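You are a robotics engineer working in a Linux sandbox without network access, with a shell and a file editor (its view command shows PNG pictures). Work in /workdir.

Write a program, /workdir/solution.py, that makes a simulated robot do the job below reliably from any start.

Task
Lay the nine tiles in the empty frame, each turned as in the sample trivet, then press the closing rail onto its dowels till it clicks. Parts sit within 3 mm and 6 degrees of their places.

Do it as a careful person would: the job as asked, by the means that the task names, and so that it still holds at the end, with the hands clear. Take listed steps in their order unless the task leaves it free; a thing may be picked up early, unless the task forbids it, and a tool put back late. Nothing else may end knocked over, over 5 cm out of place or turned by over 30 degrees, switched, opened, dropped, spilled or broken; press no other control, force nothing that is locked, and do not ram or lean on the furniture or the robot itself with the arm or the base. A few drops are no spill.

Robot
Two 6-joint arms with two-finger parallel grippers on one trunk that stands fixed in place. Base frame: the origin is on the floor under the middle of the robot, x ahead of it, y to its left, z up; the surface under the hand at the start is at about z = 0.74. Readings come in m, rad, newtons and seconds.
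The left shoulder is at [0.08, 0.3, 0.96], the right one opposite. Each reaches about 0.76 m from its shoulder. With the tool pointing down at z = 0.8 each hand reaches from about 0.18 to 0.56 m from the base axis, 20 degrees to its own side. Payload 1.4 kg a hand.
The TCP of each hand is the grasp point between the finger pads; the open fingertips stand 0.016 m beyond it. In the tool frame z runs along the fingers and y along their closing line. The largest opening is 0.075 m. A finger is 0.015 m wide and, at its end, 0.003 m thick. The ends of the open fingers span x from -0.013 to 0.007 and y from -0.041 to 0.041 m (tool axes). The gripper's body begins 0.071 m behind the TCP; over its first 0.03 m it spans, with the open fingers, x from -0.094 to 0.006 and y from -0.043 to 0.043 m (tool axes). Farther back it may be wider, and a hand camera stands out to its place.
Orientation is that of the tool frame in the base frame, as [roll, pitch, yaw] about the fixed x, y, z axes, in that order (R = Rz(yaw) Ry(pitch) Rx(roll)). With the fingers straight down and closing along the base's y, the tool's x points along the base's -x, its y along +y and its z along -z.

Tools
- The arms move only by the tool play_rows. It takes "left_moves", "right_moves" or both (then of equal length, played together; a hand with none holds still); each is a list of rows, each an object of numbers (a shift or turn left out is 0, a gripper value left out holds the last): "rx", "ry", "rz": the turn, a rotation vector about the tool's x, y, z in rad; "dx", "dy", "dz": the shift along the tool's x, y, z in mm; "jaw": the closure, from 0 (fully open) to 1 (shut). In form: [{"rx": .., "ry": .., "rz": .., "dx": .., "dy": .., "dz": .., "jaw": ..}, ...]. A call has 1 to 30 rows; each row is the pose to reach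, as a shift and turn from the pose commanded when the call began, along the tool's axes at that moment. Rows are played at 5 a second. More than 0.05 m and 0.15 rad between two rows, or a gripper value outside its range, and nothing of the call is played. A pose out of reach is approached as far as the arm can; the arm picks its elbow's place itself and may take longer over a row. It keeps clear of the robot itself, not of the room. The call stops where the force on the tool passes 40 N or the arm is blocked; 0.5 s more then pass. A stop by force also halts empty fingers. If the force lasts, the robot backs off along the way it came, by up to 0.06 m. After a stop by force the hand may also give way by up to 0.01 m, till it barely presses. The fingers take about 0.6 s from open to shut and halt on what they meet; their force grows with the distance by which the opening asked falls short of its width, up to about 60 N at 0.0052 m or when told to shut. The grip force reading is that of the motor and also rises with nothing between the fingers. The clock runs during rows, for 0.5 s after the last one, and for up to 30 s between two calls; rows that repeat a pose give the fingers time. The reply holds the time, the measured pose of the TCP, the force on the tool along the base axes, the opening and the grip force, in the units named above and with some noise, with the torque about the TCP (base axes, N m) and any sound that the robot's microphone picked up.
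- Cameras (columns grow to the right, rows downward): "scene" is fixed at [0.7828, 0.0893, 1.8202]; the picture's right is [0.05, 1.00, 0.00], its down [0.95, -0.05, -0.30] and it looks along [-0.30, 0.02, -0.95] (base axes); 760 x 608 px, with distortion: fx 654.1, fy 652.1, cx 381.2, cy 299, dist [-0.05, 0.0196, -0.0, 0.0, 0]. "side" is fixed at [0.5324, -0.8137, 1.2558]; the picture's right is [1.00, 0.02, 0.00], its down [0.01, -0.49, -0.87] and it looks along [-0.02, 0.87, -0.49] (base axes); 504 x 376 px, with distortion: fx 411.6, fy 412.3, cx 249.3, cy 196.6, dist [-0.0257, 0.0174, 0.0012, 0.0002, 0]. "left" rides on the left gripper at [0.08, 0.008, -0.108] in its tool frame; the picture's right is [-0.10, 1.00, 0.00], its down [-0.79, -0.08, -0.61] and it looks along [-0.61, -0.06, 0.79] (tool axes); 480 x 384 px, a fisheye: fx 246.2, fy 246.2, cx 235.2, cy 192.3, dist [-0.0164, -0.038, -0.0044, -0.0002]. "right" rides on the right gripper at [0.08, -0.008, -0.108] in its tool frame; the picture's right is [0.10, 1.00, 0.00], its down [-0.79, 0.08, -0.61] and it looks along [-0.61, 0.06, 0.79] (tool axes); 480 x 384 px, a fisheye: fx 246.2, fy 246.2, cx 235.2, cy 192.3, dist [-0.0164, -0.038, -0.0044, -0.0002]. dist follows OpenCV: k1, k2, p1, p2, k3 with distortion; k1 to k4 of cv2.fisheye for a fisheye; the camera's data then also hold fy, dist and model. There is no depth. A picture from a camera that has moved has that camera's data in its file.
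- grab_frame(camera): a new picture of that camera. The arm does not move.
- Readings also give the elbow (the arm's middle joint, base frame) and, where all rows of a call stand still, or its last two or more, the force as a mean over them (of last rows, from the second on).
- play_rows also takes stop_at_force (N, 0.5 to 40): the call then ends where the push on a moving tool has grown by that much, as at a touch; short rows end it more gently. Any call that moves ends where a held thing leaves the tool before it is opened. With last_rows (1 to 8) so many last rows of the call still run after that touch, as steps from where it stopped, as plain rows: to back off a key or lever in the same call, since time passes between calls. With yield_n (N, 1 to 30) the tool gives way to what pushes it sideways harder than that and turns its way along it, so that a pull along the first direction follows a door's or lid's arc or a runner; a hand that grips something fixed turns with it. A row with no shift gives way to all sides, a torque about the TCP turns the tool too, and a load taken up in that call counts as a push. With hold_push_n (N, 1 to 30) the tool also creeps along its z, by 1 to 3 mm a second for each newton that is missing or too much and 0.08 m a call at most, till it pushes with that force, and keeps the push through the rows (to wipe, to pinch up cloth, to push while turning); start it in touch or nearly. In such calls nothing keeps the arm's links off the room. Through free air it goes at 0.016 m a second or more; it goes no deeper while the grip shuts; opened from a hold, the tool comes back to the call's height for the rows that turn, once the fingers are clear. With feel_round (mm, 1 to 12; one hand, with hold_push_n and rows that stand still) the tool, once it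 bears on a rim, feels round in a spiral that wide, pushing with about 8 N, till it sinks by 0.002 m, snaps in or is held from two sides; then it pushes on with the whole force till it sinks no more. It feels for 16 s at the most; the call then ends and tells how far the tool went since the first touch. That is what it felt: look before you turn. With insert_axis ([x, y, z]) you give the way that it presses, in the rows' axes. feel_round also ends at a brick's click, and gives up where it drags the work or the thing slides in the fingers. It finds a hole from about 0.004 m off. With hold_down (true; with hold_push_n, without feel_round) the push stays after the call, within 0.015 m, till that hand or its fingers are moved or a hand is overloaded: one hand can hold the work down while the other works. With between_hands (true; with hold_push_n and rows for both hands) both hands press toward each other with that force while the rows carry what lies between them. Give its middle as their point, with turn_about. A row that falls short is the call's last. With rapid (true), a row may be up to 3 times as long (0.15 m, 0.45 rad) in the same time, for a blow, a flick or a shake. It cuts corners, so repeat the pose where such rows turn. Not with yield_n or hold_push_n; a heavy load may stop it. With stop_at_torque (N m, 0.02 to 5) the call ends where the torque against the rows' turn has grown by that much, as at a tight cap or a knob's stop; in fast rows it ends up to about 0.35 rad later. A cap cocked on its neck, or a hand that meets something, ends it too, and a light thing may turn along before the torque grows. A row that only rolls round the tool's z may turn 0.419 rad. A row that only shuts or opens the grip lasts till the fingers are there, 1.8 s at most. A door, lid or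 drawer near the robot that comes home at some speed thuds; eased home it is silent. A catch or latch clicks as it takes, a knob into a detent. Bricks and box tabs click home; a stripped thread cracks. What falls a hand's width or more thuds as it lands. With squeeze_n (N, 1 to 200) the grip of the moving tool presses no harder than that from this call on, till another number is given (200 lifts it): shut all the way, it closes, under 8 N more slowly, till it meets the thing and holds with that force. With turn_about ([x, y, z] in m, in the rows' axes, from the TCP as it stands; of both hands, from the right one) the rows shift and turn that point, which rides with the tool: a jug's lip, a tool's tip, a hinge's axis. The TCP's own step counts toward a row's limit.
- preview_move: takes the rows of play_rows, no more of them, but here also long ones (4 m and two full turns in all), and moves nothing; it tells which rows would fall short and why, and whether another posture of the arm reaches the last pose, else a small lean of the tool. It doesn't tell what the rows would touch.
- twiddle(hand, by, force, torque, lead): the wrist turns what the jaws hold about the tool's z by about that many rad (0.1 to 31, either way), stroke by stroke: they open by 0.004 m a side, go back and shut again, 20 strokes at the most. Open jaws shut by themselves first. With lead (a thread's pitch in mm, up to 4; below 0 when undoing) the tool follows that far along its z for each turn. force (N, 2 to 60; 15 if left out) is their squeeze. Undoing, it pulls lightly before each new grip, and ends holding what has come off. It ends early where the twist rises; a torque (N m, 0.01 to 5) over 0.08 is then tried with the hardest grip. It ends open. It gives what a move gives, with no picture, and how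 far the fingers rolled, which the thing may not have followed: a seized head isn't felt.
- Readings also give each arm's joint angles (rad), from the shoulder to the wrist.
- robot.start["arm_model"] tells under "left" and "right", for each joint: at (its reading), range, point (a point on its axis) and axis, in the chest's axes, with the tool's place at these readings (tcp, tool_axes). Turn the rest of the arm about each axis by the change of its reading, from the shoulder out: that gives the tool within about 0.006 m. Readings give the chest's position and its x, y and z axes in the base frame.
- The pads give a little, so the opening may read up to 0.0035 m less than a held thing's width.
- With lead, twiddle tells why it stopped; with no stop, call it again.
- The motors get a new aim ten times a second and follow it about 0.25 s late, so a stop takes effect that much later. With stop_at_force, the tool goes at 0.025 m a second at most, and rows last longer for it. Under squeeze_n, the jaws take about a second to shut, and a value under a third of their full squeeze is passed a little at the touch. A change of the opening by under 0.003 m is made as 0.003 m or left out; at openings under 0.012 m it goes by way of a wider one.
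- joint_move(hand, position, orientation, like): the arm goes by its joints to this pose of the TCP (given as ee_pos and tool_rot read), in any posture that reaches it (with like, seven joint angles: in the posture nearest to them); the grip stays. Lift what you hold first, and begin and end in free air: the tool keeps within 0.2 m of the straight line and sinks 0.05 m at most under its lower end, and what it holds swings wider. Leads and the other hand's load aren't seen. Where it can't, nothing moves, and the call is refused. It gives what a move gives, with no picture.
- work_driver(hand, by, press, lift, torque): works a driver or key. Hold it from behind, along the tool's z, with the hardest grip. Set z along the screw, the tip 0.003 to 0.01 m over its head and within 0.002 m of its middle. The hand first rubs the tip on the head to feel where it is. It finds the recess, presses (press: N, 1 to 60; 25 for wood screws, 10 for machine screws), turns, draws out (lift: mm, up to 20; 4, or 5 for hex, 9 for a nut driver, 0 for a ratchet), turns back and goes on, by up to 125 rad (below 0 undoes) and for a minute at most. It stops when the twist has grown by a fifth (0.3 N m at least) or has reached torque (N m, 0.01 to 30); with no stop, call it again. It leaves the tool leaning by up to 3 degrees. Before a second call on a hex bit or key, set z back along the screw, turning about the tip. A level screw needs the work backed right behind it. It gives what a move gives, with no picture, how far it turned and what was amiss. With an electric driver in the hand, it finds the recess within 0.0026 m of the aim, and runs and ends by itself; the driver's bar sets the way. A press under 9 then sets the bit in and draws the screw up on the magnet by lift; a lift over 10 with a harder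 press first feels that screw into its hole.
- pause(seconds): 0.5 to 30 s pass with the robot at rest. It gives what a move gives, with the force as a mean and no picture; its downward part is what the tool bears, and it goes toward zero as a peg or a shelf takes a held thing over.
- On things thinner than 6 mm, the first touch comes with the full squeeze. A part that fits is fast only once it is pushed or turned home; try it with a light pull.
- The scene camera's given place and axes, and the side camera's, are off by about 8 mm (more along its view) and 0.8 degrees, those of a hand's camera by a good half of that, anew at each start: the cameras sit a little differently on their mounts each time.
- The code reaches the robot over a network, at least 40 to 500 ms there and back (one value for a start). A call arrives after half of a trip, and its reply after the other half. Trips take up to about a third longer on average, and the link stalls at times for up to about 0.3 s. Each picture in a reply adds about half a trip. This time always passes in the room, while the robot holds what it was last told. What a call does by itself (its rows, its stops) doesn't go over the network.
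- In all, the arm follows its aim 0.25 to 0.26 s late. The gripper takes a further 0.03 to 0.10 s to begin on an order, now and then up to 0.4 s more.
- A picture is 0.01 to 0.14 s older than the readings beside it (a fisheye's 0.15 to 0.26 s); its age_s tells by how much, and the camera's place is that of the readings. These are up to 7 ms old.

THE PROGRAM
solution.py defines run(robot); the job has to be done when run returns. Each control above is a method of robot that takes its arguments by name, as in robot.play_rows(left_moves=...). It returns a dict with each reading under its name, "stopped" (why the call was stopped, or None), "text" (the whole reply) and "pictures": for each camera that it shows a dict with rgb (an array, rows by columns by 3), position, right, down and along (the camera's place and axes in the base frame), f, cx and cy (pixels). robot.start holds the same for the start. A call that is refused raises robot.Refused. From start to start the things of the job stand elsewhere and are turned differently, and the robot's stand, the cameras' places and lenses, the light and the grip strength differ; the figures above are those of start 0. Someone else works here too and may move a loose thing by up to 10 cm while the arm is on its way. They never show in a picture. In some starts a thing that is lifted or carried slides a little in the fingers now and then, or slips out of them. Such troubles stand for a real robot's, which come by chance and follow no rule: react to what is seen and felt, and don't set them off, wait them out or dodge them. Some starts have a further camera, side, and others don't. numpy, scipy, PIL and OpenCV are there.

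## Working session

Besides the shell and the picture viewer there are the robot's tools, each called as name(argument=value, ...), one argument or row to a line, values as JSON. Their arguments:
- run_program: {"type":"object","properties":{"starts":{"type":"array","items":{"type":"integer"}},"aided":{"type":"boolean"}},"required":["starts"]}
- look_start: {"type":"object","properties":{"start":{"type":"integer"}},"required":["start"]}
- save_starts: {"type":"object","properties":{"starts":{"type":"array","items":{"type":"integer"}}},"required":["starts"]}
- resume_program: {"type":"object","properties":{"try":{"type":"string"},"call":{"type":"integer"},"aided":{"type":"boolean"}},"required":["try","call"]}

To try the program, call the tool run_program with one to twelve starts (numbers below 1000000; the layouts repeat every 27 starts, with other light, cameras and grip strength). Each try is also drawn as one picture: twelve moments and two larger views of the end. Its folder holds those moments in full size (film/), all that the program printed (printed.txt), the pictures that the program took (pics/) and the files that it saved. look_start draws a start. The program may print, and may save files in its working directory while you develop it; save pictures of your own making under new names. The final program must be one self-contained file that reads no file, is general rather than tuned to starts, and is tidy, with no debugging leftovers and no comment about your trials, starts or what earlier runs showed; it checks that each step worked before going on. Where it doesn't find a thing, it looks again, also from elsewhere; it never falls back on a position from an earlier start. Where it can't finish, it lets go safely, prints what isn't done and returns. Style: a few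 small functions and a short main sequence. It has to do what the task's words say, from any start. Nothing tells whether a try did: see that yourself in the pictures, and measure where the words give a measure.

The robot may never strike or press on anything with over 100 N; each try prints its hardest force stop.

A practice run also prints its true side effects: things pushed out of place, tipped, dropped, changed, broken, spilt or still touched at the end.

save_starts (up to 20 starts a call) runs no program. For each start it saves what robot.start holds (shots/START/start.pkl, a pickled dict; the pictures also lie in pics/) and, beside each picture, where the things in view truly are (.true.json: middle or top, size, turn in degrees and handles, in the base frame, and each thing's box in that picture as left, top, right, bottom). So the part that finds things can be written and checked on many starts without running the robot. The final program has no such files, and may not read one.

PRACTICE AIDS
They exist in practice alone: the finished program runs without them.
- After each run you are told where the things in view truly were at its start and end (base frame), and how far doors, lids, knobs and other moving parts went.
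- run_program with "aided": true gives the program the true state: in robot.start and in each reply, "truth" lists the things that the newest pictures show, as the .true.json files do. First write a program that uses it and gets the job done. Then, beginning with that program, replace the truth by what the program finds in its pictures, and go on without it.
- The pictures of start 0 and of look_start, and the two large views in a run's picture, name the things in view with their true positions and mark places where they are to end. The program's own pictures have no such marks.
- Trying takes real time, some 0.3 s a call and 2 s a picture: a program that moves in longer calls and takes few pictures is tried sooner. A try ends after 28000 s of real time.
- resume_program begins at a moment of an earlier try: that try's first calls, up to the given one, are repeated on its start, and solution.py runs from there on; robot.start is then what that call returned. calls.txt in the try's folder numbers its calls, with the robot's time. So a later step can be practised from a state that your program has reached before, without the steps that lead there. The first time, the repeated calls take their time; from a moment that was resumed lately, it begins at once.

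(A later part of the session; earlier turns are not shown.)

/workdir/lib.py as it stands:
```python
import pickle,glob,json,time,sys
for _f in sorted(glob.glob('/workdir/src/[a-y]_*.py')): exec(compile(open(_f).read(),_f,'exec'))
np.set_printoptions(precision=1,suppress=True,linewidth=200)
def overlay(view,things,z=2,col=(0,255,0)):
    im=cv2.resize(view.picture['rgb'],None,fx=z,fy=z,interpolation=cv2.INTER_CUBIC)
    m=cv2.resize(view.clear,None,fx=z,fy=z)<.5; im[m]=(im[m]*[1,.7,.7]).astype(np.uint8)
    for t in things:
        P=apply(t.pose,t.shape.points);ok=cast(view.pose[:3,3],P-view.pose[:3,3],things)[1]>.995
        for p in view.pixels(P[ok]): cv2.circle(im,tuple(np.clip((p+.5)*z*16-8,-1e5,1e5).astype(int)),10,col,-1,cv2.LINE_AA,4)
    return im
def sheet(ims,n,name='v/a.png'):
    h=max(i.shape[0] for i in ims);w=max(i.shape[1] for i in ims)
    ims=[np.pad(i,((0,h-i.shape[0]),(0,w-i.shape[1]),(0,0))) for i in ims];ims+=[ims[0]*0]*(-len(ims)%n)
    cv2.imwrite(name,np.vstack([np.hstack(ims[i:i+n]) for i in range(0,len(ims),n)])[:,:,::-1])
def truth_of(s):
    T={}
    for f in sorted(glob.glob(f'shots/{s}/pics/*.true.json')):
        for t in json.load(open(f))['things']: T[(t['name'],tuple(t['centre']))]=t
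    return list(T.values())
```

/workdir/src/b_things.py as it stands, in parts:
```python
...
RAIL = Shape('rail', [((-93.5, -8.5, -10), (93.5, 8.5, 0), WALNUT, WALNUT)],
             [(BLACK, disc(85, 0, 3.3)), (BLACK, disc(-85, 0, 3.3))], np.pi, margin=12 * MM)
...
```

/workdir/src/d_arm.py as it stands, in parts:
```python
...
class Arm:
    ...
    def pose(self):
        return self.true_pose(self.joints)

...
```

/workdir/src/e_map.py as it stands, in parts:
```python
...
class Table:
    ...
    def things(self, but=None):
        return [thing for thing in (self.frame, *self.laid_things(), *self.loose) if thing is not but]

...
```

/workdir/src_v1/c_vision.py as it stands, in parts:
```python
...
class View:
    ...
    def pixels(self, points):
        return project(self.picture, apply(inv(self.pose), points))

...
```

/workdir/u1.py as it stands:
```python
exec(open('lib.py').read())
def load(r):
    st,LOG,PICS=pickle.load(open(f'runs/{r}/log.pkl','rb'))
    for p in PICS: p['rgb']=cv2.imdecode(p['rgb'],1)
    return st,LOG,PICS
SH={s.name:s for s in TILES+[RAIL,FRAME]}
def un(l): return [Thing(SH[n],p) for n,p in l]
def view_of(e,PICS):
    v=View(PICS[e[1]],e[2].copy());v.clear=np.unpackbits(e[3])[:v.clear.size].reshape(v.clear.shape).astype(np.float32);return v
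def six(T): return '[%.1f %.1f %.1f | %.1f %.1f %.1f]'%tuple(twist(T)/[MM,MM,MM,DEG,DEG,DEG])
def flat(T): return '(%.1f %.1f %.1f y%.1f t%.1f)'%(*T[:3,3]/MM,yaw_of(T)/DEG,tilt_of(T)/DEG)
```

```bash
cd /workdir; python - <<'E'
exec(open('u1.py').read())
ims=[]
for r,n in (('015_start9',31),('015_start9',7),('015_start0',34),('015_start2',27)):
    st,LOG,PICS=load(r)
    e=[e for e in LOG if e[0]=='locate' and e[1]==n][0]
    m=[x for x in LOG if x[0]=='map' and x[1]>=PICS[n]['call']][0];things=un(pickle.loads(m[2])[0])
    v=view_of(e,PICS);c=v.pixels(things[0].pose[:3,3]).astype(int)*3
    print([(t.shape.name,flat(t.pose)) for t in things if t.shape is RAIL])
    ims.append(overlay(v,things,3)[c[1]-330:c[1]+330,c[0]-420:c[0]+420])
sheet(ims,2)
E
```

```text
[('rail', '(576.8 -65.2 750.0 y91.2 t0.0)')]
[]
[('rail', '(377.4 -123.1 750.0 y-30.6 t0.0)')]
[('rail', '(249.3 -209.1 750.0 y-46.0 t0.0)')]
```

View /workdir/v/a.png

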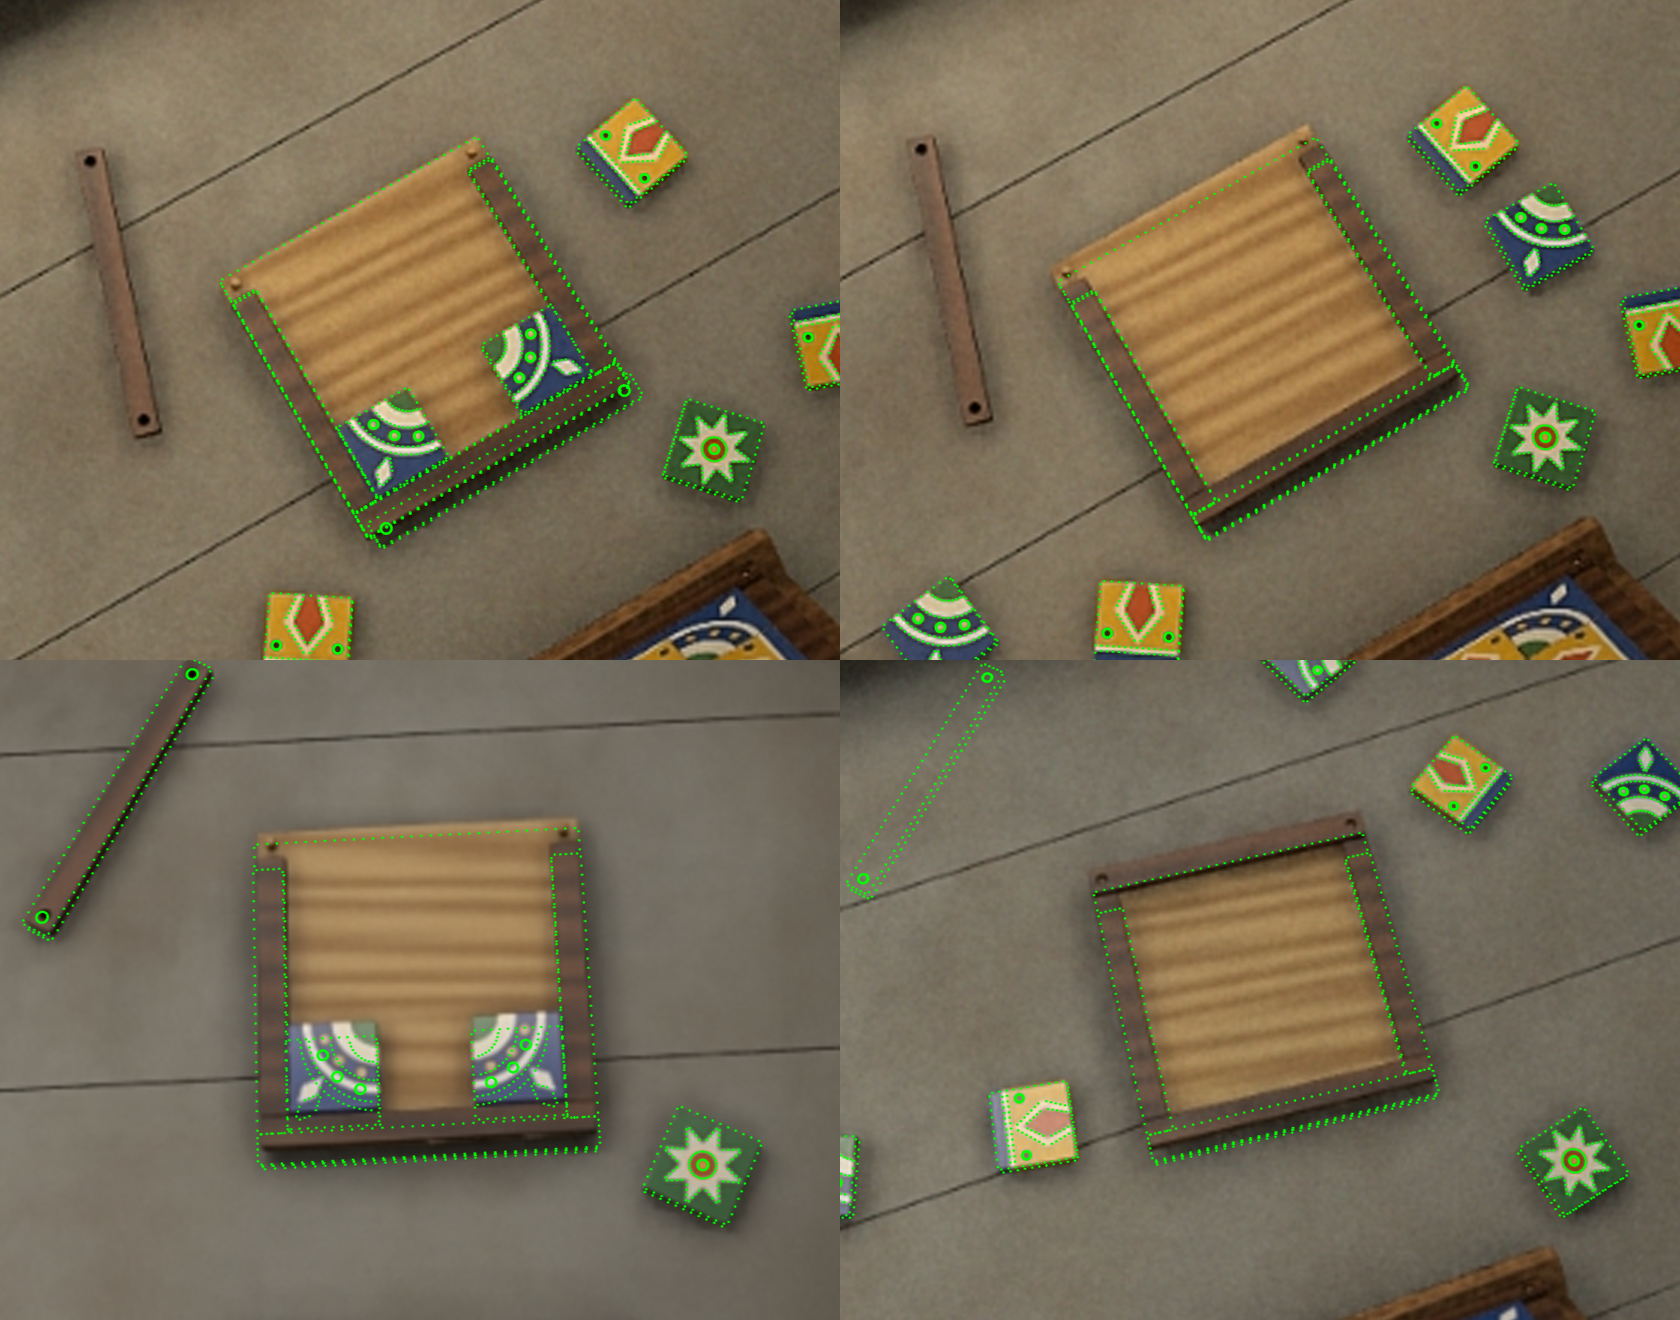

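```bash
cd /workdir; ls; wc -l src/*; cat build.sh; cat src/a_geom.py src/b_things.py src/c_vision.py
```

```text
O.pkl
an1.py
build.sh
dev_shapes.py
e1.py
e2.py
exp_base.py
g.pkl
geo.pkl
keys.py
kin.py
lay.py
lib.py
m.py
modes.py
mont.py
pics
runs
shots
solution.py
src
src_v1
start0
t1.py
t2.py
t3.py
t4.py
t5.py
t6.py
t7.py
t8.py
t9.py
u1.py
u2.py
u3.py
v
vis0.py
   99 src/a_geom.py
   97 src/b_things.py
  211 src/c_vision.py
  245 src/d_arm.py
  127 src/e_map.py
  212 src/f_plan.py
  270 src/g_skills.py
   92 src/h_main.py
   61 src/z_dev.py
 1414 total
#!/bin/bash
# build.sh out.py [extra files]: joins the parts
out=$1; shift; cat /workdir/src/[a-y]_*.py "$@" > $out
"""Lays nine tiles in a trivet frame as in the sample, then presses the closing rail onto its dowels.

The fixed camera maps the table. All close work is steered by the hand cameras, which measure the
things against the fingers. Tiles go in row by row from the back wall: each is set down a little
short of its cell, where there is room for the fingers, and is then pushed home with the fingertips.
"""
import itertools
from contextlib import suppress
from dataclasses import dataclass, replace

import cv2
import numpy as np
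from scipy import fft, ndimage
from scipy.spatial.transform import Rotation

MM = 0.001
DEG = np.pi / 180
QUARTER = np.pi / 2


class Failed(Exception):
    """A step did not work."""


# ---------------------------------------------------------------- poses (4 x 4 matrices)

def shift(x=0.0, y=0.0, z=0.0):
    pose = np.eye(4)
    pose[:3, 3] = x, y, z
    return pose


def turn(x=0.0, y=0.0, z=0.0):
    pose = np.eye(4)
    pose[:3, :3] = cv2.Rodrigues(np.array([x, y, z], float))[0]
    return pose


def inv(pose):
    return np.linalg.inv(pose)


def norm(vectors):
    return np.linalg.norm(vectors, axis=-1)


def apply(pose, points):
    return np.asarray(points) @ pose[:3, :3].T + pose[:3, 3]


def twist(pose):
    """The shift and the rotation vector of a pose."""
    return np.r_[pose[:3, 3], Rotation.from_matrix(pose[:3, :3]).as_rotvec()]


def untwist(six):
    return shift(*six[:3]) @ turn(*six[3:])


def difference(goal, pose):
    """The shift and the turn, along the base axes, that lead from pose to goal."""
    return np.r_[goal[:3, 3] - pose[:3, 3], twist(goal @ inv(pose))[3:]]


def pose_of(position, axes):
    pose = shift(*position)
    pose[:3, :3] = Rotation.from_matrix(np.transpose(axes)).as_matrix()
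    return pose


def yaw_of(pose):
    return np.arctan2(pose[1, 0] - pose[0, 1], pose[0, 0] + pose[1, 1])


def tilt_of(pose):
    return np.arccos(np.clip(pose[2, 2], -1, 1))


def apart(one, other):
    return norm(one[:2, 3] - other[:2, 3])


def level(pose, z):
    """The same place and yaw, lying flat at height z."""
    return shift(pose[0, 3], pose[1, 3], z) @ turn(z=yaw_of(pose))


def above(pose, height):
    return shift(z=height) @ pose


def wrap(angle, period=2 * np.pi):
    return (angle + period / 2) % period - period / 2


def between(corners, count):
    parts = (np.arange(count)[:, None] + 0.5) / count
    return (corners[:-1, None] + parts * np.diff(corners, axis=0)[:, None]).reshape(-1, corners.shape[1])


# ---------------------------------------------------------------- the things and their looks

TABLE = 0.74
THICK = 10.3 * MM
FLOOR = 10.5 * MM
PITCH = 51 * MM
DOWEL = 85 * MM
ROW_STOPS = {1: 51.5 * MM, 0: 0.7 * MM, -1: -50 * MM}
CELLS = [(row, column) for row in (1, 0, -1) for column in (1, -1, 0)]

GREY, PINE, WALNUT, CLAY, BLACK = (135, 135, 125), (190, 150, 90), (85, 55, 40), (125, 85, 60), (20, 15, 10)
BLUE, WHITE, YELLOW, RED, GREEN = (35, 65, 135), (215, 215, 195), (215, 170, 30), (175, 70, 35), (55, 120, 65)


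def ring(x, y, radii):
    angles = np.arange(len(radii)) * 2 * np.pi / len(radii)
    return np.c_[x + radii * np.cos(angles), y + radii * np.sin(angles)]


def disc(x, y, radius):
    return ring(x, y, np.full(int(20 + 1.5 * radius), radius))


def mirrored(*half):
    return np.array([*half, *((-x, y) for x, y in half[::-1] if x)], float)


class Shape:
    """Boxes (low corner, high corner, top colour, side colour) and marks on the first one's top, in mm."""

    def __init__(self, name, boxes, marks=(), period=2 * np.pi, margin=0.0):
        self.name, self.period, self.margin = name, period, margin
        self.agreement = 0.3 if margin else 0.45
        self.boxes = [(np.array(low) * MM, np.array(high) * MM, top, 0.7 * np.array(side))
                      for low, high, top, side in boxes]
        self.radius = max(norm(corner[:2]) for box in self.boxes for corner in box[:2])
        low, high = np.array(boxes[0][0][:2]), np.array(boxes[0][1][:2])
        self.paint = np.full((*(np.round(10 * (high - low)).astype(int)[::-1] + 1), 3), boxes[0][2], np.uint8)
        samples = [sample for box in boxes for sample in self.box_edges(*box[:2])]
        for colour, outline in marks:
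            cv2.fillPoly(self.paint, [np.round(160 * (outline - low)).astype(np.int32)], colour, shift=4)
            samples += [(np.r_[point, 0], np.r_[along, 0]) for point, along in self.mark_edges(outline)
                        if np.all((point > low + 1.5) & (point < high - 1.5))]
        self.points, self.along = np.transpose(samples, (1, 0, 2)) * MM

    @staticmethod
    def box_edges(low, high):
        for axis, side, z in itertools.product((0, 1), (low, high), (low[2], high[2])):
            for value in np.linspace(low[axis] + 2, high[axis] - 2, int((high[axis] - low[axis]) / 6) + 3):
                point = np.array([side[0], side[1], z], float)
                point[axis] = value
                yield point, np.eye(3)[axis]

    @staticmethod
    def mark_edges(outline):
        for corner, side in zip(outline, np.roll(outline, -1, 0) - outline):
            for part in np.linspace(0, 1, int(norm(side) / 4) + 3)[1:-1]:
                yield corner + part * side, side / norm(side)


def tile_shape(name, colour, marks, period=2 * np.pi):
    return Shape(name, [((-25, -25, -10.5), (25, 25, 0), colour, CLAY)], marks, period)


TILES = [
    tile_shape('blue tile', BLUE, [
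        *((colour, disc(-25, -25, r)) for colour, r in ((WHITE, 42), (BLUE, 37.2), (WHITE, 25.3), (GREEN, 15))),
        *((YELLOW, disc(x, y, 2.75)) for x, y in ((4.7, -15.45), (-2.95, -2.95), (-15.45, 4.7))),
        (WHITE, np.array([(5.8, 5.8), (17.4, 10.1), (20.8, 20.8), (10.1, 17.4)]))]),
    tile_shape('yellow tile', YELLOW, [
        (WHITE, mirrored((25, 13.8), (25, 25))), (BLUE, mirrored((25, 17), (25, 25))),
        (WHITE, mirrored((8.1, -25), (15.2, -7.8), (0, 12))), (RED, mirrored((4, -25), (9.55, -8.3), (0, 5.7))),
        (BLUE, disc(18.6, 6.2, 2.65)), (BLUE, disc(-18.6, 6.2, 2.65))]),
    tile_shape('green tile', GREEN, [
        (WHITE, ring(0, 0, np.tile([24.2, 12], 8))), (RED, disc(0, 0, 7.5)), (YELLOW, disc(0, 0, 2.9))], QUARTER),
]
RAIL = Shape('rail', [((-93.5, -8.5, -10), (93.5, 8.5, 0), WALNUT, WALNUT)],
             [(BLACK, disc(85, 0, 3.3)), (BLACK, disc(-85, 0, 3.3))], np.pi, margin=12 * MM)
WALL_BOXES = [((76.7, -93.5, 0), (93.5, 93.5, 6), WALNUT, WALNUT), ((-76, 76.7, 0), (76.7, 93.5, 6), WALNUT, WALNUT),
              ((-76, -93.5, 0), (76.7, -76.7, 6), WALNUT, WALNUT)]
FRAME = Shape('frame', [((-93.5, -93.5, -9), (93.5, 93.5, 0), PINE, PINE), *WALL_BOXES], margin=10 * MM)
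WALLS = Shape('walls', WALL_BOXES + [((-88, y - 3, 0), (-82, y + 3, 10), PINE, PINE) for y in (85, -85)])
EASEL = Shape('easel', [((-165, -120, -60), (110, 120, 5), WALNUT, WALNUT)])
EASEL_TILT = 55 * DEG
RAIL_SEAT = shift(-DOWEL, 0, 10 * MM) @ turn(z=QUARTER)


@dataclass(eq=False)
class Thing:
    """The pose is that of the middle of the top; the frame's is on its floor, with x toward the back wall."""
    shape: Shape
    pose: np.ndarray

    def moved(self, motion):
        return Thing(self.shape, motion @ self.pose)


# ---------------------------------------------------------------- seeing

OPPONENT = np.array([[0.4, 0.4, 0.4], [0.7, -0.7, 0], [0.4, 0.4, -0.8]], np.float32).T
FREE = np.array([0.02, 0.02, 0.02, 0.1, 0.1, 0.1])
FLAT = np.array([0.02, 0.02, 1e-5, 1e-4, 1e-4, 0.1])


def project(picture, points):
    """Pixels of points given in the camera's own axes."""
    x, y, z = np.moveaxis(points, -1, 0)
    k = picture['dist']
    if picture['model'] == 'fisheye':
        r = np.hypot(x, y) + 1e-12
        angle = np.minimum(np.arctan2(r, z), 1.3)
        scale = angle * np.polyval([*k[::-1], 1], angle ** 2) / r
        u, v = x * scale, y * scale
    else:
        x, y = x / z, y / z
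        r2 = x * x + y * y
        scale = np.polyval([k[4], k[1], k[0], 1], r2)
        u = x * scale + 2 * k[2] * x * y + k[3] * (r2 + 2 * x * x)
        v = y * scale + 2 * k[3] * x * y + k[2] * (r2 + 2 * y * y)
    return np.stack([picture['f'] * u + picture['cx'], picture['fy'] * v + picture['cy']], -1)


def sample(image, pixels):
    return cv2.remap(image, pixels.astype(np.float32), None, cv2.INTER_LINEAR)


def normals(pixels, ahead):
    along = ahead - pixels
    return np.c_[along[:, 1], -along[:, 0]] / (norm(along)[:, None] + 1e-12)


def camera_pose(picture):
    return pose_of(picture['position'], [picture['right'], picture['down'], picture['along']])


class View:
    """A picture, the camera's pose and the part of the picture that nothing hides."""

    def __init__(self, picture, pose):
        self.picture, self.pose = picture, pose
        self.image = picture['rgb'].astype(np.float32) @ OPPONENT
        self.clear = np.ones(self.image.shape[:2], np.float32)
        if picture['model'] == 'fisheye':
            v, u = np.indices(self.clear.shape)
            self.clear[np.hypot(u - picture['cx'], v - picture['cy']) > 0.93 * picture['f']] = 0

    def pixels(self, points):
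        return project(self.picture, apply(inv(self.pose), points))

    def rays(self, pixels):
        c = self.picture
        undistort = cv2.fisheye.undistortPoints if c['model'] == 'fisheye' else cv2.undistortPoints
        matrix = np.array([[c['f'], 0, c['cx']], [0, c['fy'], c['cy']], [0, 0, 1.0]])
        flat = undistort(pixels.reshape(-1, 1, 2).astype(float), matrix, np.array(c['dist'], float))[:, 0]
        return np.c_[flat, np.ones(len(flat))] @ self.pose[:3, :3].T

    def hide(self, outline):
        """Leaves out what lies within a closed outline in space."""
        pixels = self.pixels(between(np.r_[outline, outline[:1]], 8))
        polygon = [np.round(pixels).astype(np.int32)]
        cv2.fillPoly(self.clear, polygon, 0)
        cv2.polylines(self.clear, polygon, True, 0, 3)

    def hide_thing(self, thing):
        for low, high, _, _ in thing.shape.boxes:
            corners = apply(thing.pose, list(itertools.product(*zip(low, high))))
            hull = cv2.convexHull(self.pixels(corners).astype(np.float32), returnPoints=False)
            self.hide(corners[hull[:, 0]])


def cast(origin, rays, things):
    """The colour that each ray meets, and after how many of its lengths."""
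    colour, depth = np.full((len(rays), 3), GREY, np.float32), np.full(len(rays), np.inf)
    for thing in things:
        start, ways = apply(inv(thing.pose), origin), (rays @ thing.pose[:3, :3]).T + 1e-12
        for index, (low, high, top, side) in enumerate(thing.shape.boxes):
            one, other = (low - start)[:, None] / ways, (high - start)[:, None] / ways
            entries = np.minimum(one, other)
            entry = entries.max(0)
            hit = np.flatnonzero((entry < np.maximum(one, other).min(0)) & (entry > 0) & (entry < depth))
            depth[hit], colour[hit] = entry[hit], side
            hit = hit[entries[2, hit] == entry[hit]]
            u, v = np.round(1e4 * ((start - low)[:2, None] + ways[:2, hit] * entry[hit])).astype(int)
            colour[hit] = top if index else thing.shape.paint[v, u]
    return colour @ OPPONENT, depth


def plane_grid(plane, half, step):
    x, y = (np.arange(-round(h / step), round(h / step) + 1) * step for h in np.broadcast_to(half, 2))
    return apply(plane, np.stack(np.meshgrid(x, y, 0.0, indexing='ij'), -1)[:, :, 0])


def template(things, plane, eye, step):
    """How the things look on the plane from eye, and which part of that counts."""
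    shape = things[0].shape
    grid = plane_grid(plane, shape.radius + shape.margin, step / 2)[:-1, :-1]
    colour, depth = cast(eye, grid.reshape(-1, 3) - eye, things)
    covered = (depth < (np.inf if shape.margin else 1 + 1e-6)).reshape(grid.shape[:2])
    mask = (ndimage.distance_transform_edt(~covered) * step / 2 <= shape.margin).astype(np.float32)
    colour = cv2.GaussianBlur(colour.reshape(grid.shape), (0, 0), 2)
    keep = slice((len(grid) // 2) % 2, None, 2)
    return colour[keep, keep], mask[keep, keep]


def likeness(view, plane, half, step, templates):
    """The correlation of each template with the picture at each place of the plane, and those places."""
    size = len(templates[0][1])
    grid = plane_grid(plane, np.asarray(half) + size // 2 * step, step)
    pixels = view.pixels(grid)
    spacing = np.median(norm(np.diff(pixels, axis=1)))
    seen = sample(cv2.GaussianBlur(view.image, (0, 0), 0.3 + 0.6 * spacing), pixels)
    shape = [fft.next_fast_len(n, True) for n in seen.shape[:2]]
    rows, columns = np.array(seen.shape[:2]) - size + 1

    def spectra(colour, weight):
        layers = np.dstack([np.ones_like(weight), (colour ** 2).sum(2), colour]) * weight[..., None]
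        return fft.rfft2(np.moveaxis(layers, 2, 0), shape)

    picture, scores = spectra(seen, sample(view.clear, pixels)), []
    for colour, mask in templates:
        model = spectra(colour, mask).conj()
        sums = fft.irfft2(np.array([*(picture * model[0]), *(picture[0] * model[1:]),
                                    (picture[2:] * model[2:]).sum(0)]), shape)[:, :rows, :columns]
        count = np.maximum(sums[0], 1)
        spread = [np.maximum(sums[i] - (sums[i + 1:i + 4] ** 2).sum(0) / count, 0) + 40 * count for i in (1, 5)]
        shared = sums[9] - (sums[2:5] * sums[6:9]).sum(0) / count
        scores.append(shared / np.sqrt(spread[0] * spread[1]) * np.minimum(1, count / mask.sum() / 0.4))
    return np.array(scores), grid[size // 2:size // 2 + rows, size // 2:size // 2 + columns]


def candidates(view, thing, half, swing, riders=()):
    """Yields (score, pose) where the thing may lie, within half of its place and swing of its yaw."""
    shape, plane = thing.shape, thing.pose
    step = min(max(2 * MM, shape.radius / 30), 4 * MM)
    pace = 2.5 * step / shape.radius
    count = int(min(swing, shape.period / 2) / pace + 0.5)
    spins = [turn(z=yaw) for yaw in np.arange(-count, count + 1) * pace]
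    eye = view.pose[:3, 3] if np.max(half) < 0.05 else apply(plane, [0, 0, 10.0])
    templates = [template([t.moved(plane @ spin @ inv(plane)) for t in (thing, *riders)], plane, eye, step)
                 for spin in spins]
    scores, places = likeness(view, plane, half, step, templates)
    best = scores.max(0)
    peaks = np.argwhere((best == ndimage.maximum_filter(best, 11)) & (best > 0.4))
    for i, j in sorted(peaks, key=lambda peak: -best[tuple(peak)]):
        yield best[i, j], shift(*places[i, j] - plane[:3, 3]) @ plane @ spins[scores[:, i, j].argmax()]


def find_edges(view, thing, others, scale):
    """Seeks the thing's edges in the picture, each across its expected place.

    Gives the edge points that should show, where they were found, their normals and their weights.
    """
    eye, scene, shape = view.pose[:3, 3], [thing, *others], thing.shape
    points = apply(thing.pose, shape.points)
    pixels = view.pixels(points)
    across = normals(pixels, view.pixels(apply(thing.pose, shape.points + 0.1 * shape.along)))
    lines = pixels[:, None] + across[:, None] * (np.arange(36)[:, None] - 17.5) * scale / 2
    keep = np.flatnonzero((sample(view.clear, lines[:, 14:22]).min(1) > 0.99)
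                          & (cast(eye, points - eye, scene)[1] > 0.995))
    if len(keep) < 12:
        raise Failed(f'the {shape.name} is hidden')
    wanted = cast(eye, view.rays(lines[keep, 10:26]), scene)[0].reshape(-1, 16, 3)
    shows = norm(wanted[:, 9] - wanted[:, 6]) > 25
    if shows.sum() < 12:
        raise Failed(f'the {shape.name} is hidden')
    keep = keep[shows]
    wanted = np.diff(ndimage.gaussian_filter1d(wanted[shows], 2.0, axis=1, mode='nearest'), axis=1)
    seen = np.diff(sample(cv2.GaussianBlur(view.image, (0, 0), 0.6 * scale), lines[keep]), axis=1)
    seen = np.lib.stride_tricks.sliding_window_view(seen, 15, axis=1)
    score = np.einsum('nsck,nkc->ns', seen, wanted / norm(norm(wanted))[:, None, None])
    score /= np.sqrt((seen ** 2).sum((2, 3)) + 30)
    peak = (score[:, 1:-1] - 0.0006 * (np.arange(19) - 9) ** 2).argmax(1) + 1
    before, top, after = (score[np.arange(len(peak)), peak + i] for i in (-1, 0, 1))
    offset = peak - 10 + np.clip((after - before) / np.maximum(4 * top - 2 * (before + after), 1e-6), -1, 1)
    found = pixels[keep] + across[keep] * offset[:, None] * scale / 2
    return shape.points[keep], found, across[keep], top ** 2 * (top > 0.6)


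def fit(view, thing, others=(), riders=(), slack=FREE, scales=(3, 2, 1.4, 1, 1)):
    """The pose that brings the thing's edges onto those in the picture, and the share of them that then agree."""
    x, pose = np.zeros(6), thing.pose
    for scale in scales:
        carried = [rider.moved(pose @ inv(thing.pose)) for rider in riders]
        try:
            points, found, across, weight = find_edges(view, Thing(thing.shape, pose), [*others, *carried], scale)
        except Failed:
            return thing.pose, 0.0
        miss, *nudged = [((view.pixels(apply(thing.pose @ untwist(x + nudge), points)) - found) * across).sum(1)
                         for nudge in np.vstack([np.zeros(6), 1e-5 * np.eye(6)])]
        slope = (np.array(nudged) - miss) / 1e-5
        for width in (4, 2, 1, 0.7, 0.5, 0.5):
            trust = slope * weight / (1 + (miss / (width * scale)) ** 2) ** 2 / scale ** 2
            change = -np.linalg.solve(trust @ slope.T + np.diag(slack ** -2), trust @ miss + x / slack ** 2)
            x, miss = x + change, miss + change @ slope
        pose = thing.pose @ untwist(x)
    return pose, np.mean((np.abs(miss) < 0.8) & (weight > 0))


def locate(view, thing, others=(), riders=(), half=15 * MM, swing=6 * DEG, slack=FREE):
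    """The thing's pose in the view, sought round its expected one; None if it does not show there."""
    for _, pose in itertools.islice(candidates(view, thing, half, swing, riders), 3):
        carried = [rider.moved(pose @ inv(thing.pose)) for rider in riders]
        pose, agreement = fit(view, Thing(thing.shape, pose), others, carried, slack)
        if agreement > thing.shape.agreement:
            return pose
    return None
```

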